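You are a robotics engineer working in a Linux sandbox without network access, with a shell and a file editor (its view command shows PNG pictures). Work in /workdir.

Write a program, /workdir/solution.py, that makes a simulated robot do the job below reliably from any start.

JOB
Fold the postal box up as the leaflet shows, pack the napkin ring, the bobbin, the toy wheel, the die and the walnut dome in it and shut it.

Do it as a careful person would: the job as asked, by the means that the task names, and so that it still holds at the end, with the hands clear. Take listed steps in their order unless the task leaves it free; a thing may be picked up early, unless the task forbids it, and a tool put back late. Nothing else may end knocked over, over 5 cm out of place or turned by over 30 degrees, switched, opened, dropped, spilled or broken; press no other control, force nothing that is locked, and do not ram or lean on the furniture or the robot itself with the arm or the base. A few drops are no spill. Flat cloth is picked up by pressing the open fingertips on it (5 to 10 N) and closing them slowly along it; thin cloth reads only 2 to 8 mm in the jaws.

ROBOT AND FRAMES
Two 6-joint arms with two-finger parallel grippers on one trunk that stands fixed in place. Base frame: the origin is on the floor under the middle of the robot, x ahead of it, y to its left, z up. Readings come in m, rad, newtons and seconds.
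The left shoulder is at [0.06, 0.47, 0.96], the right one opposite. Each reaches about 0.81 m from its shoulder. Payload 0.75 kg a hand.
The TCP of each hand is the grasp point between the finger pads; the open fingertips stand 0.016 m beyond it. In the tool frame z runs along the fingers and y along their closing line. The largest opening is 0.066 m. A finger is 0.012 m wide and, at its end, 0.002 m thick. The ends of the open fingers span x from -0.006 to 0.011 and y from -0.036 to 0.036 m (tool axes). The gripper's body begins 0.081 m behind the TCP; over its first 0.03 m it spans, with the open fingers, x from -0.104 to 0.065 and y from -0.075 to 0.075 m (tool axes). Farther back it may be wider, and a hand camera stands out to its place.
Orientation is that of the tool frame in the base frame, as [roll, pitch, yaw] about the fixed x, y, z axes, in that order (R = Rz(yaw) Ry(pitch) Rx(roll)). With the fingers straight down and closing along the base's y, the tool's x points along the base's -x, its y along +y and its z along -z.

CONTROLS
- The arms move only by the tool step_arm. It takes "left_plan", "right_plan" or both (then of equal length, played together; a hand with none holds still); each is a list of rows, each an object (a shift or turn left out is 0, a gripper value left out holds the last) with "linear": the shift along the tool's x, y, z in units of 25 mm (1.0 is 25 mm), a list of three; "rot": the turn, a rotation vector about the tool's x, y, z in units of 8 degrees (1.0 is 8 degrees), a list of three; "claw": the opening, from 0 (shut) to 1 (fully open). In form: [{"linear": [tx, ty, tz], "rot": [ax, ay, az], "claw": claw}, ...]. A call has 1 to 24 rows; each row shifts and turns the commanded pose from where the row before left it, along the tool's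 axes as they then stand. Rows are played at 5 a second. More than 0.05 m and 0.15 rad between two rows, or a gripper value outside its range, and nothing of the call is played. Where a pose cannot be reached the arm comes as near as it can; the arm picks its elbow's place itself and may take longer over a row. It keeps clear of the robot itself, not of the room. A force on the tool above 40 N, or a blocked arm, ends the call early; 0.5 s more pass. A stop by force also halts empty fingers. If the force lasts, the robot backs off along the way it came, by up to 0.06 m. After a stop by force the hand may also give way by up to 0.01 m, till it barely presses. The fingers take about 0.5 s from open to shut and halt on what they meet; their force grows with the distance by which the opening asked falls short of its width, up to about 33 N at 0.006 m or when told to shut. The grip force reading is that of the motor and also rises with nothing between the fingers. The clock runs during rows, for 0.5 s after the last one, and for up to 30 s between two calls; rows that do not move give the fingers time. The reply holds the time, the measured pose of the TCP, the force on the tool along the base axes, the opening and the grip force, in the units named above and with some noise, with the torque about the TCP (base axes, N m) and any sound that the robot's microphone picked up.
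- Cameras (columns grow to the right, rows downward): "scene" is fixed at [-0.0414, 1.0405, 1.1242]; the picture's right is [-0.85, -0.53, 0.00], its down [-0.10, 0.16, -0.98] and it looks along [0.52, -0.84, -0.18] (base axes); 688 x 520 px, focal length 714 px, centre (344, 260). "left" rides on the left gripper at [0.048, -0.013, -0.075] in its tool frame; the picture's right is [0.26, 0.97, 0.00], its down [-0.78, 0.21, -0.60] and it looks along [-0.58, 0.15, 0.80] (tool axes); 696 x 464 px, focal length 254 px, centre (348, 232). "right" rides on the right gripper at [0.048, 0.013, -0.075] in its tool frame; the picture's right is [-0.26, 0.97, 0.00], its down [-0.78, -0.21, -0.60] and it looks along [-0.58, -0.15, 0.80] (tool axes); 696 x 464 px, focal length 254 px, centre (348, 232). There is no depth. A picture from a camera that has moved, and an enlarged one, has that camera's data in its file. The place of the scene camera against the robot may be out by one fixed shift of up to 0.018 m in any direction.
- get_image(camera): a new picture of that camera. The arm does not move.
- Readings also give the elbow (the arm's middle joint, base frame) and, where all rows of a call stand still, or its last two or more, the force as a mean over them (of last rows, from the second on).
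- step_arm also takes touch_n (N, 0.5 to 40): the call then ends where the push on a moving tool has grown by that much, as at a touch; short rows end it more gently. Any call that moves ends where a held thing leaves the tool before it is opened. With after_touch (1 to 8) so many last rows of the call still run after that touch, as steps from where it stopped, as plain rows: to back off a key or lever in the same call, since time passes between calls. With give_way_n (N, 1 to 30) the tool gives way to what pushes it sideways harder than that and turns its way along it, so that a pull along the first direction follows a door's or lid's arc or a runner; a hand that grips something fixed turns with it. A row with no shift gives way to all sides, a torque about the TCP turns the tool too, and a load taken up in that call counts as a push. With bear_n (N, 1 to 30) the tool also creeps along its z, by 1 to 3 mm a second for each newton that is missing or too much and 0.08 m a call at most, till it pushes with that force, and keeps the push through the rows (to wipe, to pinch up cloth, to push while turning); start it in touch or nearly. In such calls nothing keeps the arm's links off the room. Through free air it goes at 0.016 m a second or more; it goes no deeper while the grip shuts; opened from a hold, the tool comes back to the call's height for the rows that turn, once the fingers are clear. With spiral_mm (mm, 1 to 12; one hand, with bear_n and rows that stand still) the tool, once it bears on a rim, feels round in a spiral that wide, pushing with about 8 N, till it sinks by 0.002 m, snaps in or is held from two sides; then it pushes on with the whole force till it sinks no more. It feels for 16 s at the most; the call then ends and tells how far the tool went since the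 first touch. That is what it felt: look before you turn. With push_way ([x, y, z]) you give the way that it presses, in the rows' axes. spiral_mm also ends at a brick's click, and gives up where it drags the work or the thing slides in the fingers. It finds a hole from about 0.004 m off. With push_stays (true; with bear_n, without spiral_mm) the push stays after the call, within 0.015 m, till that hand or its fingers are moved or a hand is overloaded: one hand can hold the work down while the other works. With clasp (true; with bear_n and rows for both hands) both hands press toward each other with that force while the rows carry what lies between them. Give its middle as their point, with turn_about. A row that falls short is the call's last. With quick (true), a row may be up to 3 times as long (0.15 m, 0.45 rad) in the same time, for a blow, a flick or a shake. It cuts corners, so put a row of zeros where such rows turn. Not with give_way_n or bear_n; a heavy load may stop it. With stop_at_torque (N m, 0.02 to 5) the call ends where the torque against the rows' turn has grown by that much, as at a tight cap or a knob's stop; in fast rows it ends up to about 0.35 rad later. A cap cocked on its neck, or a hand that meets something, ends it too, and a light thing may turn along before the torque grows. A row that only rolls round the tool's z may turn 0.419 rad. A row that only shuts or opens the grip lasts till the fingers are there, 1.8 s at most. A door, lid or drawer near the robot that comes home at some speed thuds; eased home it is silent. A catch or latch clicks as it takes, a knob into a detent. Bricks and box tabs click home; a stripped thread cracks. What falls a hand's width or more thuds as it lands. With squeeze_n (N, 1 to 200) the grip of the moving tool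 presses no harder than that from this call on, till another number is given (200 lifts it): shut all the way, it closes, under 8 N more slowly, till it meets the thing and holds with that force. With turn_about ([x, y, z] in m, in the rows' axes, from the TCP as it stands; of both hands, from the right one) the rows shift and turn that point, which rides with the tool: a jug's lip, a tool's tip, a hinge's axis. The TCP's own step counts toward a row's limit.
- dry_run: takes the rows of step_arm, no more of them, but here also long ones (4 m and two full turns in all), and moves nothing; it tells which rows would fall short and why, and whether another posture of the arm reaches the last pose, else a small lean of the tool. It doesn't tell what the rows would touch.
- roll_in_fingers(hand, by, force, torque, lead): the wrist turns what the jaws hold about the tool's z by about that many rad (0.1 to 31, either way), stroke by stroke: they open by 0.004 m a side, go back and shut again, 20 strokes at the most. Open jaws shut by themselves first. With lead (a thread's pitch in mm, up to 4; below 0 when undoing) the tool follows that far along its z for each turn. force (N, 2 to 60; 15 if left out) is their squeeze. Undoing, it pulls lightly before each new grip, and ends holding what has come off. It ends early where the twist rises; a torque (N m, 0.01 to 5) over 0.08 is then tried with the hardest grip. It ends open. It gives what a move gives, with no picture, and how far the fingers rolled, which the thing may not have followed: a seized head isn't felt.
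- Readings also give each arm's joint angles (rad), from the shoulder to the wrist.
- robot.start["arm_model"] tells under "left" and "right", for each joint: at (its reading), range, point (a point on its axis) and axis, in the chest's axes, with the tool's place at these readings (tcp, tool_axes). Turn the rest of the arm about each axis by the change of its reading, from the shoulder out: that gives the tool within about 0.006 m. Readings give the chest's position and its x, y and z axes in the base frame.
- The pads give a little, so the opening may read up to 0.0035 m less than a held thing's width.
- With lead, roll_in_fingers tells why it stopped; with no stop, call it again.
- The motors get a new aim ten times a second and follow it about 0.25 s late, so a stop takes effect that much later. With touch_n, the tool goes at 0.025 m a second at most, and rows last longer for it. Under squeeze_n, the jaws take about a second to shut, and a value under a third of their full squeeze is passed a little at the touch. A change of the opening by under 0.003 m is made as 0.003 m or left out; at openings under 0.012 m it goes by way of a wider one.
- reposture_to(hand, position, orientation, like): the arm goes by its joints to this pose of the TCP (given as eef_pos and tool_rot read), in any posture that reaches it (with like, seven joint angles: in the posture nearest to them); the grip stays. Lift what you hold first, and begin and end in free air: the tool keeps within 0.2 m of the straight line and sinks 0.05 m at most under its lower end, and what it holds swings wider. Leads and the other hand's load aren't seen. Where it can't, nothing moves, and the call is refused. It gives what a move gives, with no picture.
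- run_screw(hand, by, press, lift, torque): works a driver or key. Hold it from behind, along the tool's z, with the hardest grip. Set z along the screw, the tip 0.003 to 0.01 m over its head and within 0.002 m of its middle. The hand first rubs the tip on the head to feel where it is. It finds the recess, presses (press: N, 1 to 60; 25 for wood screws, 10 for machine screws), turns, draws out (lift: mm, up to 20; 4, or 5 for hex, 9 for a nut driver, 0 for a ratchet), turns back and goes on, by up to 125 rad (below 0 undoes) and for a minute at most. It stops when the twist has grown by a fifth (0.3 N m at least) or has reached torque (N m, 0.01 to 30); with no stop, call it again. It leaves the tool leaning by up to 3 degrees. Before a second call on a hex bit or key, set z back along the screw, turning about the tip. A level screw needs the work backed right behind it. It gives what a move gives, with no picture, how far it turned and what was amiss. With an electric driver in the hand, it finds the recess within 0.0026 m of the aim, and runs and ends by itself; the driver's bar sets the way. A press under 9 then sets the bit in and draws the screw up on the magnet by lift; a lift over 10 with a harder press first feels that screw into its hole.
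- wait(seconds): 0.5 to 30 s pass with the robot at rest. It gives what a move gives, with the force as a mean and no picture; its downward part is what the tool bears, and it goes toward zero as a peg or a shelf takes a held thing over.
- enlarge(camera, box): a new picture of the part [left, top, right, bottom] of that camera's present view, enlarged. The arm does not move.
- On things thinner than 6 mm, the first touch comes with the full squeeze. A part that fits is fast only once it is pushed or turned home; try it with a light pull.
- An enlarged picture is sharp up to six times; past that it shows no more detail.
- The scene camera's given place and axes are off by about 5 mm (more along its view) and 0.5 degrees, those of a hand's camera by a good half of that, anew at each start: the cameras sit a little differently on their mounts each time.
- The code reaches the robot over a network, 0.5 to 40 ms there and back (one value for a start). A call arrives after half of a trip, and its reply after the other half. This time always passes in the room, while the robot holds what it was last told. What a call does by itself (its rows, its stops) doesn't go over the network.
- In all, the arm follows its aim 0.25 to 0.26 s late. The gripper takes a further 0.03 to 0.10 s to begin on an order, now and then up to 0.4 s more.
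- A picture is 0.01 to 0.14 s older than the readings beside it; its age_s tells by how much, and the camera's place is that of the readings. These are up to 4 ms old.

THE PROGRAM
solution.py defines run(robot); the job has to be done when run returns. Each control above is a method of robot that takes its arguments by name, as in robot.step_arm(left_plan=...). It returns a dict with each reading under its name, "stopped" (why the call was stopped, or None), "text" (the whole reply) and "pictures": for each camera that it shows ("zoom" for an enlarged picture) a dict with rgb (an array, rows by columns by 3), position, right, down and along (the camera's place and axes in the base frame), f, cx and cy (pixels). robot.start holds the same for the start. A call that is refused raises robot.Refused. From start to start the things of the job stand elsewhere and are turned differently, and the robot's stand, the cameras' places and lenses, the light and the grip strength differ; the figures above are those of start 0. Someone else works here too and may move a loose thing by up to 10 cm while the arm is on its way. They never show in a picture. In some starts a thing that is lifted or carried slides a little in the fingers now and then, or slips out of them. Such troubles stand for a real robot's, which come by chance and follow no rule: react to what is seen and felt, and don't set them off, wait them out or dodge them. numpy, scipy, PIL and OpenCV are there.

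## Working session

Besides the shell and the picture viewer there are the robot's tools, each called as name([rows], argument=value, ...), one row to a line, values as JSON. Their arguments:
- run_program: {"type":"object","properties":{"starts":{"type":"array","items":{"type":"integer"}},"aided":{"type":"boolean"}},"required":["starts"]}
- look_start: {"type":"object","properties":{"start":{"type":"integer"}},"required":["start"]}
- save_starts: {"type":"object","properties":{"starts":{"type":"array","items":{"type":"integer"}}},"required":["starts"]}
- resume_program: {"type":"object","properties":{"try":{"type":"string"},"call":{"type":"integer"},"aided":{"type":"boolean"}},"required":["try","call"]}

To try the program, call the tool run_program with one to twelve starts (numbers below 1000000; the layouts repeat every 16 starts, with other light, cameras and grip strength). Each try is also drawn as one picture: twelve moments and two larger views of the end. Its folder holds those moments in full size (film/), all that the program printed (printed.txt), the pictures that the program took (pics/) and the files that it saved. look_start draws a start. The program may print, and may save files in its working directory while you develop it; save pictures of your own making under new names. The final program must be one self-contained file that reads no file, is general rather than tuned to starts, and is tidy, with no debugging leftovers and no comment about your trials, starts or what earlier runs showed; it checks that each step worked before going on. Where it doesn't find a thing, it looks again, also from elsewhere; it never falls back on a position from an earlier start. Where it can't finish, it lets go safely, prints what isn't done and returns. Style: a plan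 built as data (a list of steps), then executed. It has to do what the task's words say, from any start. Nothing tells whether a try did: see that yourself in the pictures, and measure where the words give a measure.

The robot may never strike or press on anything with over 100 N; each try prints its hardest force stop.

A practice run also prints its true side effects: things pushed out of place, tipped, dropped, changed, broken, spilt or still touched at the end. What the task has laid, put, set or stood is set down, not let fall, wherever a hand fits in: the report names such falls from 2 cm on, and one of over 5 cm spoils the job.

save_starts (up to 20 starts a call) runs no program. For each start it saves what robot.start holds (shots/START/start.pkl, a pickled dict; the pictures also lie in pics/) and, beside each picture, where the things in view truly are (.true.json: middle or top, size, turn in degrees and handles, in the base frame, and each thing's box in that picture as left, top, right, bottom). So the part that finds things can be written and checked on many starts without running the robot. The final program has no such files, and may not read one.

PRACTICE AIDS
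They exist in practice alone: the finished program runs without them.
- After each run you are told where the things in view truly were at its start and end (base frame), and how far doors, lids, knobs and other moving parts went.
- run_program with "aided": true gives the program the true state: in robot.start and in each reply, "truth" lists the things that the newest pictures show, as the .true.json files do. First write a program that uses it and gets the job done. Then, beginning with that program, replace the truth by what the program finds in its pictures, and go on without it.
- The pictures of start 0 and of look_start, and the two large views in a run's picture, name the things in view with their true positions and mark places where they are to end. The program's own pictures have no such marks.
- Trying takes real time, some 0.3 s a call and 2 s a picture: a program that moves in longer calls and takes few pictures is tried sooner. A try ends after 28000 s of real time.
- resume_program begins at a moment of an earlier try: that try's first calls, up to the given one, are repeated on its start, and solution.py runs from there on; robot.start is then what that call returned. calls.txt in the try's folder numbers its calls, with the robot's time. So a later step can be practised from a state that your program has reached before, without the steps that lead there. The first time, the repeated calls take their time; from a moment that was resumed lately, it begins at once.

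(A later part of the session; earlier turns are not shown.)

```bash
cd /workdir && cat src/j_two.py
```

```text
# ---------------------------------------------------------------- steps for two hands
# The card springs back harder than the box is heavy, so one hand pins the box while the other works.

def pins(spots, solids, for_fingers, sides=range(0, 360, 30), slant=0):
    """Ways to pin the box with shut fingertips at one of these points (mm), leaning to and coming from one of these sides."""
    ways = []
    for spot, lean, side, yaw in product(spots, (0, 12, 22, 32, 41), sides, range(0, 360, 90)):
        if lean or side < sides[0] + 70:
            at = np.array(spot) * MM + UP * 4.8 * MM * sin(lean)
            pose = tool_at(at, leaning(lean * DEG, level(side * DEG)), level((side + yaw) * DEG), 0, 4 * MM)
            first = pose[0] - 0.06 * leaning(slant * DEG, level(side * DEG)), *pose[1:]
            way = Way([first, pose], (lean / 60) ** 2, [at * [1, 1, 0]])
            if way.room(solids, for_fingers) > 0:
                ways.append(way)
    return ways


def take_places(world, way, pose, force):
    """Bring the working hand to its first pose and pin the box with the other."""
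    holder = way.holders[0]
    above = world.to_base(holder.pose(0))
    if world.crowded(way.hand, pose) and world.crowded(holder.hand, above):
        world.rest(holder.hand)
    elif world.crowded(way.hand, pose):
        world.travel(holder.hand, above)
    world.travel(way.hand, pose)
    pin(world, holder, force)


def pin(world, way, force):
    arm = world.arms[way.hand]
    world.travel(arm.hand, world.to_base(way.pose(0)))
    world.look(arm.hand)
    pose = world.to_base(way.pose(1))
    arm.move([raised(pose, 10 * MM)], step=12 * MM, free=True)
    arm.settle(*raised(pose, 7 * MM)[:2], tries=1)
    arm.move([pose], step=4 * MM, rest=0)
    arm.bear(pose, force)
    arm.eased = 0
    note(world, arm, "pin")
    if arm.force[2] < 0.5 * force or arm.pose()[0][2] < pose[0][2] - 8 * MM:
        raise Failed("the box is not pinned")


def unpin(world, way):
    """Lift the pinning hand and draw it away from the other."""
    arm = world.arms[way.hand]
    p, R = arm.pose(arm.goal)
    away = unit(unit((p - arm.other.pose()[0]) * [1, 1, 0]) + 0.5 * unit((shoulder(arm.hand) - p) * [1, 1, 0]))
    back = box_frame(world.place)[1] @ (way.p[0] - way.p[1])
    for far in (1, 0.5, 0):
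        poses = [(p + step, R) for step in (UP * 0.012, back + away * 0.02 * far, back + UP * 0.015 + away * 0.07 * far)]
        ps = np.array([at for at, _ in poses])
        if joint_margin(arm.joints_for(ps, R)) > 0 and distance(placed(BODY, ps[1:], R), world.fixed).min() > 0.018:
            break
    arm.move(poses, step=20 * MM)


class Ear:
    """Take an ear by its faces and swing it in about its upright crease, then pinch it against the side wall."""

    tries = 5
    PEAK = 171

    def __init__(self, name):
        self.name, self.side = name, name.split()[0] + " side"
        self.what, self.panels = f"turn the {name} in", [self.side, name]
        self.u, self.v = 1 if "front" in name else -1, 1 if "right" in name else -1

    def done(self, world):
        return bend(world.angles, self.name) > 80

    def result(self, angles):
        return bent(angles, self.name, 88)

    def gripping(self, flip, lean, side, angle, lift=0.0, opening=0.0):
        E, t = panel_frames({self.side: side * DEG, self.name: angle * DEG})[self.name]
        R = axes(E @ (0, -self.v, 0), flip * E[:, 2]) @ turn(Y_ * lean * DEG)
        return E @ (self.u * 117, self.v * 105.5, 0) * MM + t - R @ TIP + UP * lift * MM, R, opening * MM

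    def pinching(self, flip, lean, angle, lift=0.0):
        """One finger behind the ear, which is at this angle, and the other outside the side wall."""
        frames = panel_frames({self.side: 85 * DEG, self.name: angle * DEG})
        (E, t), (wall, origin) = frames[self.name], frames[self.side]
        R = axes(wall @ (0, -self.v, 0), flip * wall[:, 2]) @ turn(Y_ * lean * DEG)
        finger = (finger_points(flip, (0, 20 / cos(lean))) - TIP) @ R.T @ E
        at = E @ (np.array([self.u * 111, self.v * 102.5, -1.5]) * MM - (finger[:, 0].mean(), 0, finger[:, 2].max())) + t
        opening = (at - origin) @ wall[:, 2] + np.interp(angle, (40, 80, 110, 150, 165), (30, 14, 7, 5, 1.5)) * MM
        return at - R @ (TIP + Y_ * flip * opening / 2) + UP * lift * MM, R, opening

    def leaving(self, flip, lean, opening, lift=0.0):
        """The outer finger keeps the side wall upright while the inner lets the ear go."""
        p, R, gap = self.pinching(flip, lean, self.PEAK, lift)
        return p + R[:, 1] * flip * (opening * MM - gap + 3 * MM) / 2, R, opening * MM

    def ways(self, angles):
        spots = [(u, v * self.v, 1.5) for u, v in ((-40 * self.u, 0), (165, -50), (-170, -50), (-260, -30))]
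        solids, ways = panel_solids(angles, 8 * MM), []
        holders = pins(spots, solids, panel_solids(angles, 4 * MM))
        before = np.array([holder.support[0, 0] > 0.083 * self.u for holder in holders])
        for *grip, role in product((1, -1), (0, 11, -11, 22, -22), ("front", "back")):
            way = Way([self.gripping(*grip, 87, -13, 45, 38), *(self.gripping(*grip, 87, a) for a in (-13, 20, 55, 90, 122)),
                       *(self.pinching(*grip, *at) for at in ((40, 30), (90,), (self.PEAK,))), self.leaving(*grip, 62, 45)],
                      (grip[1] / 45) ** 2, [(0.066 * self.u, 0.053 * self.v, 0)], grip=grip)
            if way.room(solids) > 0:
                ways.append(way.held_by(role, holders, allowed=before == (role == "back")))
        return ways

    def do(self, world, way):
        arm = world.arms[way.hand]
        take_places(world, way, world.to_base(self.gripping(*way.grip, 87, -13, 45, 38)), 22)
        world.look(arm.hand, self.panels)
        if bend(world.angles, self.name) < 50:
            self.swing(world, arm, way.grip)
        self.pinch(world, arm, way.grip)
        unpin(world, way.holders[0])
        world.angles = self.result(world.angles)
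        world.disturbed()
        world.inspect(arm.hand, self.panels)

    def swing(self, world, arm, grip):
        def at(*figures):
            return world.to_base(self.gripping(*grip, *figures))

        rest, start = bend(world.angles, self.side), bend(world.angles, self.name)
        side = np.clip(rest, 84, 87)
        arm.move([at(rest, start, 23, 38)], free=True)
        arm.move([at(rest, start, 0, 38)], free=True)
        arm.grip(0, squeeze_n=200)
        note(world, arm, "grip")
        if not 0.8 * MM < arm.width < 4.5 * MM:
            raise Failed("the ear is not in the fingers")
        arc = np.r_[np.linspace(start, 122, 18)[1:], np.linspace(122, 66, 8)[1:]]
        arm.move([at(side, a, 1) for a in arc], spin=8.3 * DEG, step=12 * MM, rest=0)
        arm.grip(24 * MM)
        arm.move([at(side, 66, 30, 24)], step=12 * MM, rest=0)
        world.angles = bent(world.angles, self.name, 60)

    def pinch(self, world, arm, grip):
        def at(*figures):
            return world.to_base(self.pinching(*grip, *figures))

        arm.move([at(38, 27)], spin=8 * DEG, step=10 * MM, free=True, squeeze_n=200)
        arm.move([at(38)], free=True)
        for arc in ((50, 65, 80, 95), (110, 125, 140), (152, 162, self.PEAK)):
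            arm.move([at(a) for a in arc], step=8 * MM)
            note(world, arm, f"ear {arc[-1]}", 2)
            if np.linalg.norm(arm.pose(arm.goal)[0] - arm.pose()[0]) > 16 * MM:
                raise Failed("the ear does not go round")
        arm.move([world.to_base(self.leaving(*grip, 62))], step=4 * MM)
        arm.move([world.to_base(self.leaving(*grip, 62, 45))], step=10 * MM)


FRONT = ["front wall", "wall top", "inner wall"]


def front_profile(front, top, inner):
    """Where the front wall, the wall's top and the inner wall end, outwards and upwards from the front crease."""
    slopes = np.cumsum([front, top, inner])
    return np.cumsum(np.c_[cos(slopes), sin(slopes)] * [[43], [7], [40]], 0)


def wedging(jaws, tilt, opening, edge):
    """Poses that bring the outer fingertip round a raised edge and behind it."""
    along, off = np.array([-sin(tilt), cos(tilt)]), np.array([cos(tilt), sin(tilt)])
    return [jaws.outer(tilt, opening, *np.maximum(edge + a * along + b * off, (-99, 1)))
            for a, b in ((52, 13), (14, 13), (-6, 13), (-19, 1.5))]


def wedge(world, arm, poses):
    """Go through the poses that wedging gives, from the first one on."""
    _, near, beside, behind = map(world.to_base, poses)
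    arm.move([near], step=8 * MM, free=True)
    arm.settle(*near[:2], tries=1)
    arm.move([beside, behind], step=4 * MM)
    note(world, arm, "wedged", 2)


class Bend:
    """Take the inner wall by its faces and lead it round, so that it or the front wall stays bent."""

    tries, panels = 5, FRONT

    def __init__(self, name, least, aim):
        self.name, self.least, self.aim, self.what = name, least, aim, f"bend the {name} to {least} degrees"

    def done(self, world):
        return bend(world.angles, self.name) >= self.least

    def result(self, angles):
        return bent(angles, self.name, self.aim)

    @staticmethod
    def held(jaws, front, slope, opening=0.0, up=-20.0):
        """The hold with the front wall and the inner wall at these slopes, and the tips so far from its edge."""
        edge = front_profile(front, 10, slope - front - 10)[-1]
        at = edge + up * np.array([cos(slope), sin(slope)]) + opening / 2 * np.array([sin(slope), -cos(slope)])
        return jaws.outer(slope - 90, opening, *at)

    def course(self, angles, most):
        """The two walls' slopes as the hand takes hold, at the most, and as it lets go."""
        front, fold = bend(angles, "front wall"), bend(angles, "inner wall")
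        if self.name == "inner wall":
            return (0, max(front + fold, 45)), (0, most), (0, springs_back(self.name, most))
        return (front, front + fold), (50, most), (self.aim, min(most, self.aim + fold))

    @staticmethod
    def approach(jaws, angles):
        slopes = [angles[name] / DEG for name in FRONT]
        return wedging(jaws, max(sum(slopes), 45) - 90, 36, front_profile(*slopes)[-1])

    def ways(self, angles):
        solids, ways = panel_solids(angles, 8 * MM, FRONT), []
        holders = pins([(-25, 0, 1.5), (-60, 0, 1.5)], solids, panel_solids(angles, 4 * MM))
        for most, along, flip, lean in product((120, 108), (0, 15, -15), (1, -1), range(-27, 28, 9)):
            jaws = Jaws("front wall", angles, along, flip, lean)
            down, (first, far, last) = self.approach(jaws, angles), self.course(angles, most)
            way = Way([down[0], down[-1], *(self.held(jaws, *at) for at in np.linspace(first, far, 3)),
                       self.held(jaws, *last, 26, 30)], (lean / 50) ** 2 + abs(along) / 200 + (120 - most) / 80,
                      [jaws.at + jaws.out * 0.045 * (self.name == "inner wall")], jaws=jaws, most=most)
            if way.room(solids) > 0:
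                ways.append(way.held_by("front", holders))
        return ways

    def do(self, world, way):
        arm, jaws = world.arms[way.hand], way.jaws
        take_places(world, way, world.to_base(self.approach(jaws, world.angles)[0]), 25)
        world.look(arm.hand, self.panels)
        wedge(world, arm, self.approach(jaws, world.angles))
        first, far, last = self.course(world.angles, way.most)
        arm.move([world.to_base(self.held(jaws, *first, 6))], step=4 * MM)
        arm.grip(0, squeeze_n=200)
        note(world, arm, "grip", 2)
        if not 0.8 * MM < arm.width < 5.5 * MM:
            raise Failed("the inner wall is not in the fingers")
        shove = level(world.place[2]) * 4 - UP * 16 if self.name == "inner wall" else (UP - level(world.place[2])) * 2
        for start, end, force in ((first, far, shove), (far, last, 0 * shove)):
            slopes = np.linspace(start, end, int(np.abs(np.subtract(end, start)).max() / 5) + 2)
            arm.play([(arm.joints_for(*world.to_base(self.held(jaws, *at))[:2]), 0.0, 0, 0, force) for at in slopes])
            note(world, arm, f"led {end}", 2)
        arm.grip(26 * MM)
        arm.move([world.to_base(self.held(jaws, *last, 26, 30))], step=12 * MM)
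        unpin(world, way.holders[0])
        world.angles = bent(world.angles, self.name, last[self.name == "inner wall"])
        world.disturbed()
        world.inspect(arm.hand, self.panels)


class Lock:
    """Sweep the front wall up with the outer fingertip and roll the inner wall over the ears with the inner."""

    tries, panels = 6, FRONT
    what = "lock the front wall"
    clicked = False

    def done(self, world):
        return self.clicked or bend(world.angles, "front wall") > 82 and bend(world.angles, "inner wall") > 166

    def result(self, angles):
        return {**angles, **dict.fromkeys([*FRONT, "right front ear", "left front ear"], 90 * DEG)}

    @staticmethod
    def approach(jaws, angles, tilt):
        corners = front_profile(*(angles[name] / DEG for name in FRONT))[:2]
        return wedging(jaws, tilt, 66, corners.mean(0) + (1.5, 0))

    @staticmethod
    def swept(jaws, tilt, angle):
        return jaws.outer(tilt, 66, 28 * cos(angle) + 1.5 * sin(angle), 28 * sin(angle))

    @staticmethod
    def hooked(jaws, tilt, angle):
        """The pose that holds the front wall upright and the inner wall at an angle to it."""
        top, lever = np.interp(angle, (60, 140, 180), (22, 52, 90)), np.interp(angle, (140, 168), (28, 33))
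        out = -7 * sin(top) - lever * sin(angle) + 1.5 * cos(angle)
        up = 43 + 7 * cos(top) + lever * cos(angle) + 1.5 * sin(angle)
        tilt = np.clip(np.arctan2(np.interp(angle, (104, 140, 168), (28, 16, 13)) - up, 2.5 - out) / DEG, tilt, 5)
        return jaws.inner(tilt, (2.5 - out) / cos(tilt), out, up)

    def ways(self, angles):
        solids, ways = panel_solids(angles, 8 * MM, FRONT), []
        holders = pins([(0, 0, 1.5), (-20, 0, 1.5)], solids, panel_solids(angles, 4 * MM))
        pressers = pins([(83, v, 47.5) for v in (-62, 62)], solids, (), (90, 115, 245, 270), 48)
        pressers = [way for way in pressers if abs(way.R[0, 1, 1]) > 0.6]       # the tips' width lies across the ridge
        for tilt, along, flip, lean in product((-45, -37), (0, 22, -22), (1, -1), range(-36, 37, 9)):
            jaws = Jaws("front wall", angles, along, flip, lean)
            down, roll = self.approach(jaws, angles, tilt), [self.hooked(jaws, tilt, a) for a in (72, 105, 140, 178)]
            way = Way([down[0], *down[2:], self.swept(jaws, tilt, 87), *roll, raised(roll[-1], 0.06)],
                      (lean / 55) ** 2 + (tilt + 45) / 40 + abs(along) / 300, [jaws.at], jaws=jaws, tilt=tilt)
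            if way.room(solids) > 0:
                ways.append(way.held_by("front", holders, slice(7)).held_by("front", pressers, slice(7, 8)))
        return ways

    def do(self, world, way):
        arm, jaws, (holder, presser) = world.arms[way.hand], way.jaws, way.holders
        take_places(world, way, world.to_base(self.approach(jaws, world.angles, way.tilt)[0]), 25)
< truncated lines 299-365 >
...MM if arm.clicked else OPEN)


def lid_height(angles):
    """How high the lid's end is, mm."""
    return crease("lid flap", angles)[0][2] / MM


class Lift:
    """Take the lid by its flap and lift it, pulled taut, till its end stays off the table."""

    tries = 5
    what = "lift the lid"
    panels = ["back wall", "lid", "lid flap"]
    pull = 12

    def done(self, world):
        return lid_height(world.angles) > 32 and bend(world.angles, "back wall") > 6

    def result(self, angles):
        return {**angles, "back wall": 18 * DEG}

    @staticmethod
    def pose(angles, back, along, flip, lean, out=15.0, opening=0.0):
        """The hold on the flap: as the lid lies, or with the lid straight and the back wall at an angle."""
        E, t = panel_frames(angles if back is None else {**angles, "back wall": back * DEG, "lid": 0.0})["lid flap"]
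        R = axes(E[:, 0], flip * E[:, 2]) @ turn(Y_ * lean * DEG)
        return E @ (-292.4 - out, along, 0) * MM + t - R @ TIP, R, opening * MM

    def ways(self, angles):
        solids, ways = panel_solids(angles, 8 * MM), []
        lifted_lid = panel_solids({**angles, "back wall": 60 * DEG, "lid": 0.0}, 8 * MM)
        holders = pins([(u, 0, 1.5) for u in (-55, -30, 0)], solids + lifted_lid, panel_solids(angles, 4 * MM))
        for holder in holders:                                  # far from the back wall, the base lifts with it
            holder.cost += 6 * (holder.support[0, 0] + 0.055)
        for top, along, flip, lean in product((60, 50), (0, 25, -25), (1, -1), (0, 12, -12, 24, -24)):
            grip = along, flip, lean
            way = Way([self.pose(angles, None, *grip, 65, 30), *(self.pose(angles, b, *grip) for b in (None, 25, top)),
                       self.pose(angles, top / 2 - 3, *grip, 65, 30)],
                      (lean / 45) ** 2 + abs(along) / 200 + (60 - top) / 50, [(-0.08, 0, 0)], grip=grip, top=top)
            if way.room(solids) > 0:
                ways.append(way.held_by("back", holders))
        return ways

    def do(self, world, way):
        arm = world.arms[way.hand]

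        def at(back, *more):
            return world.to_base(self.pose(world.angles, back, *way.grip, *more))

        take_places(world, way, at(None, 65, 30), 27)
        world.look(arm.hand, ["lid flap"])
        arm.move([at(None, 42, 30)], free=True)
        arm.move([at(None, 15, 30)], free=True)
        arm.grip(0, squeeze_n=200)
        note(world, arm, "grip", 2)
        if not 0.8 * MM < arm.width < 4.5 * MM:
            raise Failed("the flap is not in the fingers")
        rest, B = springs_back("back wall", way.top - 12), box_frame(world.place)[1]
        up = np.linspace(np.arcsin(lid_height(world.angles) / 206) / DEG, way.top, 16)[1:]
        for part, pull in ((up[:9], 9), (up[9:], self.pull), (np.linspace(way.top, rest, 7)[1:], 0)):
            arm.play([(arm.joints_for(*at(back)[:2]), 0.0, 0, 0, B @ (-cos(back), 0, sin(back)) * pull) for back in part])
            note(world, arm, f"lid {part[-1]:.0f}", 2)
        arm.grip(30 * MM)
        arm.move([at(rest, 65, 30)], step=12 * MM)
        unpin(world, way.holders[0])
        world.angles, self.pull = {**world.angles, "back wall": rest * DEG}, min(self.pull + 3, 18)
        world.disturbed()
        world.inspect(arm.hand, self.panels)


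class Raise:
    """Push the lid from behind with shut fingertips till the back wall stands."""

    tries = 5
    what = "raise the back wall"
    panels = ["back wall", "lid"]

    def done(self, world):
        return lid_height(world.angles) > 75 and bend(world.angles, "back wall") > 22

    def result(self, angles):
        return {**angles, "back wall": 34 * DEG, "lid": 0.0}

    @staticmethod
    def pose(back, lid, flip, side, lean, off=0.0):
        """The pose that holds the lid at these angles, or stays so many mm behind it."""
        E, t = panel_frames({"back wall": back * DEG, "lid": lid * DEG})["lid"]
        slope, inset = min(lean - (11.5 if flip < 0 else 20), 90 - back - lid), np.interp(back + lid, (100, 140), (28, 95))
        at = E @ (-292.4, 0, -1.5) * MM + t + (inset * np.array([sin(slope), 0, -cos(slope)]) - off * X_) * MM
        R = turn(X_ * side * DEG) @ axes(leaning(lean * DEG, -X_), flip * Y_)
        return at - R @ (TIP - X_ * flip * 4.8 * MM), R, 6 * MM

    @staticmethod
    def course(angles):
        """The back wall's and the lid's angles along the way."""
        back, lid = bend(angles, "back wall"), bend(angles, "lid")
        return np.linspace((back, lid), (88, max(lid, 11) + 10 * (lid > 20)), int(abs(88 - back) / 5) + 2)

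    def swings(self, angles, course, leans):
        """The hand's figures, poses and cost for each way to push the lid along a course."""
        for hand in product((1, -1), (0, 15, -15, 28, -28), leans):
            first = self.pose(*course[0], *hand, 32)
            poses = [raised(first, 0.05), first, *(self.pose(*step, *hand) for step in course[::-4][::-1])]
            yield hand, poses, (hand[1] / 55) ** 2 + (hand[2] < leans[0]) * 0.15 + (hand[0] > 0) * 0.1

    @staticmethod
    def passed(angles, course):
        return [solid for back, lid in course[::-4]
                for solid in panel_solids({**angles, "back wall": back * DEG, "lid": lid * DEG}, 10 * MM)]

    def ways(self, angles):
        course, solids = self.course(angles), panel_solids(angles, 6 * MM)
        holders = pins([(0, 0, 1.5), (25, 0, 1.5)], self.passed(angles, course), panel_solids(angles, 4 * MM))
        ways = [Way(poses, cost, [(-0.08, 0, 0), (0.08, 0, 0)], figures=hand)
                for hand, poses, cost in self.swings(angles, course, (34, 24))]
        return [way.held_by("back", holders) for way in ways if way.room(solids) > 0]

    def push(self, world, way):
        """Pin the box and push the lid along its course. Gives the hand's poses as a function, and the last angles."""
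        arm = world.arms[way.hand]

        def at(step, off=0.0):
            return world.to_base(self.pose(*step, *way.figures, off))

        course = self.course(world.angles)
        take_places(world, way, raised(at(course[0], 32), 0.05), 22)
        arm.move([at(course[0], 32)], step=10 * MM, free=True)
        for part in np.array_split(course, 2):
            arm.move([at(step) for step in part], step=16 * MM, rest=0)
            note(world, arm, f"swing {part[-1].round()}", 2)
        return at, course[-1]

    def do(self, world, way):
        arm, (at, last) = world.arms[way.hand], self.push(world, way)
        back = np.linspace(last, (42, 0), 9)[1:]
        arm.move([at(step) for step in back] + [at(back[-1], 15), raised(at(back[-1], 15), 0.05)], step=20 * MM)
        unpin(world, way.holders[0])
        world.angles = self.result(world.angles)
        world.disturbed()
        world.inspect(arm.hand, self.panels)


class Shut(Raise):
    """Lay the lid over, brace the box from behind, and tuck the flap in. Its spring is what holds the lid."""

    what = "shut the lid"
    LEVEL = np.linspace((88, 48), (88, 70), 6)[1:]              # the lid's way on once the box is no longer pinned
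    ENTERED = 7                                                 # the lid's slope with the flap well behind the front wall

    def done(self, world):
        return lid_height(world.angles) < 76 and bend(world.angles, "back wall") > 70

    def result(self, angles):
        return {**angles, **dict.fromkeys(["back wall", "lid", "lid flap"], 90 * DEG)}

    def course(self, angles):
        rising = Raise.course(angles)
        return np.vstack([rising, np.linspace(rising[-1], (88, 48), 8)[1:]])

    @staticmethod
    def bracing(flip, side, behind=0.0, up=0.0):
        """One fingertip on the table and the other at the back wall."""
        R = turn(X_ * side * DEG) @ axes(leaning(32 * DEG, -X_), flip * np.array([cos(32), 0, sin(32)]))
        at = np.array([-138.5 - behind, 0, up - 1.5 + 4.8 * abs(sin(side))]) * MM
        at[1] -= 0.056 * flip * R[1, 1]
        return at - R @ (TIP - Y_ * flip * 0.028), R, 0.056

    @staticmethod
    def tucking(flip, lean, slope, beyond, off=0.0, dip=22.6, opening=52):
        """One fingertip on the lid, which has this slope, and the other before the flap, so far beyond its crease."""
        E, t = panel_frames({"back wall": 88 * DEG, "lid": (92 - slope) * DEG})["lid"]
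        R = axes(E @ (sin(dip), 0, cos(dip)), flip * E @ (-cos(dip), 0, sin(dip))) @ turn(Y_ * lean * DEG)
        at = E @ (-244.4 - beyond, 0, -1.5 - off - 4.8 * abs(sin(lean))) * MM + t
        return at - R @ (TIP - Y_ * flip * opening * MM / 2), R, opening * MM

    def ways(self, angles):
        course, solids, ways = self.course(angles), panel_solids(self.result(angles), 6 * MM), []
        holders = pins([(83.2, v, 44.5) for v in (0, 35, -35)], self.passed(angles, course),
                       panel_solids(angles, 4 * MM, FRONT + NAMES[1:7]))
        tuckers = [Way([raised(self.tucking(*hand, 22, 30, 4), 0.04),
                        *(self.tucking(*hand, *at) for at in ((17, -5), (7, -5), (0, -5, 0, -6, 66), (17, 29)))],
                       (hand[1] / 55) ** 2, [(0.08, 0, 0)], figures=hand)
                   for hand in product((1, -1), range(-30, 31, 10))]
        for (hand, poses, cost), flip in product(self.swings(angles, course, (32,)), (1, -1)):
            n, brace = len(poses), (flip, hand[1] * 0.7)
            poses = [*poses, self.pose(*self.LEVEL[-1], *hand), self.bracing(*brace, 15, 50), self.bracing(*brace)]
            way = Way(poses, cost, [(-0.14, 0, 0), (0.08, 0, 0)], figures=hand, brace=brace)
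            if way.room(solids) > 0:
                ways.append(way.held_by("back", holders, slice(n)).held_by("back", tuckers, slice(n, None)))
        return ways

    def do(self, world, way):
        arm, (holder, tucker) = world.arms[way.hand], way.holders

        def tucking(*figures):
            return world.to_base(self.tucking(*tucker.figures, *figures))

        if bend(world.angles, "lid") > 27:
            raise Failed("the lid hangs so far forward that its wings would come down behind the ears")
        at, _ = self.push(world, way)
        unpin(world, holder)
        arm.move([at(step) for step in self.LEVEL], step=6 * MM)
        note(world, arm, "level", 2)
        world.angles = {**world.angles, "back wall": 88 * DEG, "lid": 70 * DEG}
        world.disturbed(3 * MM, DEG)
        world.travel(tucker.hand, raised(tucking(22, 30, 4), 0.04))
        world.look(tucker.hand, ["lid", "lid flap"])
        arm.other.move([raised(tucking(22, 30, 4), 0.01)], step=10 * MM, free=True)
        arm.other.move([tucking(22, 30)] * 5 + [tucking(17, 29)], step=6 * MM)
        note(world, arm.other, "on lid", 2)
        world.angles["lid"] = 75 * DEG
        self.brace(world, arm, way)
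        for _ in range(4):
            if self.tuck(world, arm.other, tucking, tucker.figures[0]):
                break
            print("The flap has come down on the front wall: tucking it again.")
            arm.other.move([tucking(22, -5, 0, 10, 66), tucking(22, 30, 0, 10, 66), tucking(22, 30), tucking(17, 29)])
            note(world, arm.other, "on lid", 2)
        p, R = arm.pose()
        arm.move([(p + UP * 0.006, R), (p + UP * 0.07 - level(world.place[2]) * 0.03, R)], step=12 * MM)
        world.rest(arm.hand)
        p, R = arm.other.pose()
        arm.other.move([(p + UP * 0.02, R)], step=3 * MM)
        note(world, arm.other, "off", 2)
        arm.other.move([(p + UP * 0.05 + level(world.place[2]) * 0.02, R)], step=8 * MM)
        world.angles = self.result(world.angles)
        world.disturbed()
        world.inspect(tucker.hand, self.panels)

    def brace(self, world, arm, way):
        def at(*figures):
            return world.to_base(self.bracing(*way.brace, *figures))

        (p, R), forwards = arm.pose(arm.goal), level(world.place[2])
        arm.move([(p + UP * 0.015 - forwards * 0.008, R), (p + UP * 0.03 - forwards * 0.07, R)], step=12 * MM)
        arm.swing(arm.joints_for(*at(15, 50)[:2]), 0.056)
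        arm.move([at(12, 7)], step=10 * MM, free=True)
        arm.settle(*at(2, 6)[:2], tries=1)
        arm.move([at(2, 6), at()], step=3 * MM, rest=0)
        arm.bear(at(), 24, -way.brace[0])
        note(world, arm, "braced", 2)
        world.place[:] += level(world.place[2]) * (world.point_in_box(arm.tip(way.brace[0]))[0] + 0.0895)

    def tuck(self, world, arm, at, finger):
        """Push the flap back, lower it into the box, draw the finger out and press. Tells whether the lid went down."""
        back, low = -level(world.place[2]), self.ENTERED
        for beyond, force in (((24, 18, 13), 1), ((9, 5), 4), ((1, -2), 6), ((-5,), 7)):
            arm.trace([at(17, b) for b in beyond], finger, back * force - UP * 1.5, most=9)
            note(world, arm, f"tuck {beyond[-1]}")
        arm.insist(at(17, -5), finger, back * 7 - UP * 1.5)
        note(world, arm, "tucked", 2)
        for slopes in ((15, 13, 11), (low + 2, low)):
            arm.trace([at(slope, -5, 0, min(slope + 14, 22.6)) for slope in slopes], finger, back * 7 - UP * 1.5, most=9)
        arm.insist(at(low, -5, 0, 21), finger, back * 7 - UP * 1.5)
        note(world, arm, "entered", 2)
        arm.trim = np.zeros(6)
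        arm.trace([at(low, -5, 0, *jaws) for jaws in ((17.5, 55), (13, 60), (9, 66), (5, 66), (2, 66))], -finger, -UP * 2, most=4)
        note(world, arm, "clear", 2)
        for slopes in ((5, 3), (2, 1)):
            arm.trace([at(slope, -5, 0, slope - 6, 66) for slope in slopes], -finger, -UP * 5, most=6)
            note(world, arm, "lower")
            if arm.pose()[0][2] - arm.pose(arm.goal)[0][2] > 8 * MM:
                return False
        arm.insist(at(1, -5, 0, -5, 66), -finger, -UP * 5)
        note(world, arm, "home", 2)
        return True


class Home:
    """Press the lid down till it is flush with the walls."""

    tries = 5
    what = "press the lid home"
    panels = ["back wall", "lid"]

    def done(self, world):
        return lid_height(world.angles) < 49 and bend(world.angles, "back wall") > 70

    def result(self, angles):
        return {**angles, "back wall": 90 * DEG, "lid": 90 * DEG}

    def ways(self, angles):
        return pins([(40, v, 42.5) for v in (0, 25, -25)], panel_solids(angles, 8 * MM), ())

    def do(self, world, way):
        arm = world.arms[way.hand]
        world.travel(arm.hand, world.to_base(way.pose(0)))
        pose = world.to_base(way.pose(1))
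        arm.settle(*raised(pose, 38 * MM)[:2], tries=1)
        for heights in (range(32, 7, -4), (6, 3, 0)):
            arm.trace([raised(pose, up * MM) for up in heights], 0, -UP * 4, most=6)
        arm.insist(pose, 0, -UP * 4)
        note(world, arm, "home", 2)
        arm.move([raised(pose, 0.02), raised(pose, 0.06)])
        world.angles = self.result(world.angles)
        world.disturbed(2 * MM, DEG)
        world.inspect(arm.hand, self.panels)
```

```bash
cd /workdir && cat src/e_space.py && bash dev/st.sh 121_start93 21 22 'xxxx' | cut -c1-260 | head -70
```

```text
# ---------------------------------------------------------------- room for the arms
# A solid is (centre, axes, half sizes, radius of its upright corners).

HAND_BLOCKS = [((-20, 20), (-75, 75), (88, 125)),               # x, y and distance from the fingertips, mm: rail,
               ((20, 65), (-25, 25), (88, 125)),                # hand camera,
               ((-75, -20), (-35, 35), (100, 130)),             # bracket,
               ((-120, -75), (-30, 30), (110, 155)),            # its end
               ((-35, 35), (-35, 35), (125, 216))]              # and wrist


def block(low, high, R=np.eye(3), origin=np.zeros(3), corner=0.0):
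    low, high = np.array(low, float), np.array(high, float)
    return origin + R @ (low + high) / 2, R, np.abs(high - low) / 2, corner


def hand_points(step):
    grids = [np.meshgrid(*[np.linspace(a, b, int(np.ceil((b - a) / step)) + 1) for a, b in spans])
             for spans in HAND_BLOCKS]
    return (np.vstack([np.stack(g, -1).reshape(-1, 3) for g in grids]) * [1, 1, -1] + [0, 0, 16]) * MM


def finger_points(finger, heights):
    """Points round a shut finger (1 or -1 along the tool's y) at so many mm from its tip."""
    return np.array([(x, finger * y, 16 - h) for h in heights
                     for x in (max(-21, -2 - 0.36 * h), 2.7, min(18, 7.6 + 0.2 * h))
                     for y in (0.1 * h + 0.01, min(25, 2.7 + 0.43 * h))]) * MM


BODY, CORNERS = hand_points(22), hand_points(76)
FINGERS = np.vstack([finger_points(finger, range(0, 89, 8)) for finger in (1, -1)])
FINGER_CORNERS = [72 * s + 6 * h + k for s in (0, 1) for h in (0, 2, 4, 6, 8, 11) for k in (1, 5)]
ROBOT = [block((-0.3, -0.61, 0.78), (0.183, 0.61, 0.846))]
ROBOT += [block((-0.03, y - 0.09, 0.84), (0.15, y + 0.09, 0.93), corner=0.09) for y in (0.47, -0.47)]


def placed(pts, p, R):
    """Points of the tool frame at each of many tool poses."""
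    return p[..., None, :] + pts @ np.swapaxes(R, -1, -2)


def fingers_at(p, R, opening):
    return placed(FINGERS + np.sign(FINGERS) * Y_ * np.asarray(opening)[..., None, None] / 2, p, R)


def distance(pts, solids):
    """How far each point is from the nearest solid; below 0 inside one."""
    if pts.size > 60000:                                        # small batches stay in the processor's cache
        batches = np.array_split(pts.reshape(-1, 3), pts.size // 48000 + 1)
        return np.concatenate([distance(batch, solids) for batch in batches]).reshape(pts.shape[:-1])
    flat = np.ascontiguousarray(pts.reshape(-1, 3).T, "f4")
    least = np.ones(flat.shape[1], "f4")
    for centre, R, half, corner in solids:
        edge = np.float32(half - [corner, corner, 0])[:, None]
        x, y, z = np.abs(np.float32(R.T) @ flat - np.float32(centre @ R)[:, None]) - edge
        across = np.maximum(x, y)
        if corner:
            across = np.hypot(np.maximum(x, 0), np.maximum(y, 0)) + np.minimum(across, 0) - corner
        least = np.minimum(least, np.maximum(across, z))
    return least.reshape(pts.shape[:-1])


def hand_solids(p, R, opening):
    fingers = ((-21, 18), (-opening / MM / 2 - 22, opening / MM / 2 + 22), (30, 88))
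    tips = ((-12, 13), (-opening / MM / 2 - 12, opening / MM / 2 + 12), (0, 30))
    return [block(*((np.array(spans).T * [1, 1, -1] + [0, 0, 16]) * MM), R, p)
            for spans in [*HAND_BLOCKS, fingers, tips]]


def panel_solids(angles, thick, skip=()):
    """The panels that stand off the table, in the box frame."""
    solids = []
    for name, (R, t) in panel_frames(angles).items():
        poly = PANELS[name]["poly"]
        if name not in skip and (poly @ R[2, :2] + t[2]).max() > 6 * MM:
            solids.append(block((*poly.min(0), -thick), (*poly.max(0), thick), R, t))
    return solids


def link_points(hand, q, p, R):
    """Points along the middle of the forearm and the upper arm."""
    waist, lift = q[..., 0] * (-1 if hand == "left" else 1), q[..., 1]
    out = 0.06 * np.cos(lift) + 0.3 * np.sin(lift)
    elbow = np.stack([out * np.cos(waist), out * np.sin(waist), 0.3 * np.cos(lift) - 0.06 * np.sin(lift)], -1)
    wrist = p - 0.2 * R[..., 2] - shoulder(hand)
    pts = [elbow + (wrist - elbow) * t for t in np.linspace(0, 1, 7)] + [elbow * 0.8, elbow * 0.6]
    return shoulder(hand) + np.stack(pts, -2)


def lifted(q, lift):
    """A posture changed by as much of a lift as keeps the wrist clear of the waist's axis."""
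    for share in (1, 0.75, 0.5, 0.25, 0):
        _, upper, elbow, *_ = higher = q + share * lift
        if 0.06 * np.cos(upper) + 0.3 * (np.sin(upper) + np.sin(upper + elbow)) > 0.15:
            break
    return higher


def joint_margin(q):
    """How far a run of postures stays from the joints' ends and from where the arm is straight, rad."""
    low, high = np.array([-2.9, -1.6, 0.42, -2.9, 0.22, -2.95]), np.array([2.9, 1.15, 2.9, 2.9, 2.1, 2.95])
    margin = (np.minimum(q - low, high - q) * [1, 2, 1, 1, 1, 1]).min((-1, -2))
    leap = np.abs(np.diff(q, axis=-2)).max((-1, -2), initial=0)
    return np.where(leap < 2.2, np.nan_to_num(margin, nan=-1), -1)


def tool_at(at, along, closing, finger=0, opening=0.0):
    """The pose (p, R, opening) that puts a fingertip, or the point between the tips, at a place."""
    R = axes(np.array(along, float), np.array(closing, float))
    return np.array(at, float) - R @ (TIP + Y_ * finger * opening / 2), R, opening


def level(angle):
    return np.array([np.cos(angle), np.sin(angle), 0.0])


def leaning(angle, towards):
    """The direction of the fingers when the hand leans by an angle towards a level direction."""
    return -UP * np.cos(angle) - towards * np.sin(angle)


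def raised(pose, by):
    return (pose[0] + UP * by, *pose[1:])


class Way:
    """One way to do a step: the poses that the hand passes (box frame), its cost and its own figures."""

    def __init__(self, poses, cost, support=(), **figures):
        self.cost = cost
        self.support = np.array(support, float).reshape(-1, 3)  # points that need the table under them
        self.p, self.R, self.opening = (np.array(part) for part in zip(*poses))
        self.role = None                                        # which hand it is for: "left", "front" and so on
        self.helpers = []                                       # the other hand's tasks: its ways, which suit, and when
        fingers = fingers_at(self.p, self.R, self.opening)[:, FINGER_CORNERS]
        self.outline = np.vstack([*placed(CORNERS, self.p, self.R), *fingers]).astype("f4")
        self.last = np.vstack([placed(BODY[::3], self.p[-1], self.R[-1]), fingers[-1]]).astype("f4")
        self.__dict__.update(figures)

    def pose(self, k):
        return self.p[k], self.R[k], self.opening[k]

    def room(self, solids, for_fingers=()):
        """The least gap of the hand's body to the table and to solids, and of its fingers to others."""
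        body, fingers = placed(BODY, self.p, self.R), fingers_at(self.p, self.R, self.opening)
        return min(body[..., 2].min() - 8 * MM, distance(body, solids).min(), distance(fingers, for_fingers).min())

    def held_by(self, role, holders, during=slice(None), allowed=True):
        """Give the other hand a task, to be done in one of those ways that these poses keep clear of."""
        mine = [solid for k in np.arange(len(self.p))[during] for solid in hand_solids(*self.pose(k))]
        theirs = np.reshape([holder.last for holder in holders], (-1, *self.last.shape))
        near = cKDTree(self.p[during] - 0.1 * self.R[during, :, 2]).query(theirs[:, ::4])[0].min(1) < 0.19
        near[near] = distance(theirs[near], mine).min(1, initial=1) < 12 * MM
        self.role, self.helpers = role, [*self.helpers, (holders, np.flatnonzero(~near & allowed), during)]
        return self
MARK 677 1277s 1070s [21] lift the lid
 route from [0.328 0.328] 50 -> here right cost 0.40 score 0.67 {'grip': (-25, 1, 12), 'top': 50} 
 T 682 {wall top: 80}
 688 pin: [-54.6 3.4 1.6] [-56.1 0.9 2.7] lag [0.4 -2 1.1] F [3 8 23] w 3.1/4.0 sq 0
 689 look r n 111 good 0.86 dx [-0.1 0.8 -0.2] err [5.9 4] 0.1 {'lid flap': (60, 60)}
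 692 grip: [-298.7 -24.9 13.7] [-300.4 -24.9 12.8] lag [-0.3 -0.1 0] F [-7 -0 7] w 1.9/0.0 sq 28
 693 lid 30: [-268.2 -23.8 114.8] [-270.1 -23.8 114.8] lag [4.2 -1.2 3.2] F [-0 1 -2] w 1.9/0.0 sq 28
 694 lid 50: [-215.5 -24.6 171.7] [-217.3 -24.6 172.4] lag [2.6 -0.3 -0.3] F [-1 2 -7] w 1.9/0.0 sq 28
 695 lid 17: [-287.7 -25 76] [-289.6 -25 75.6] lag [1.6 0.1 -0.9] F [-0 -1 0] w 2.0/0.0 sq 28
MARK 700 1320s 1097s [22] raise the back wall
```

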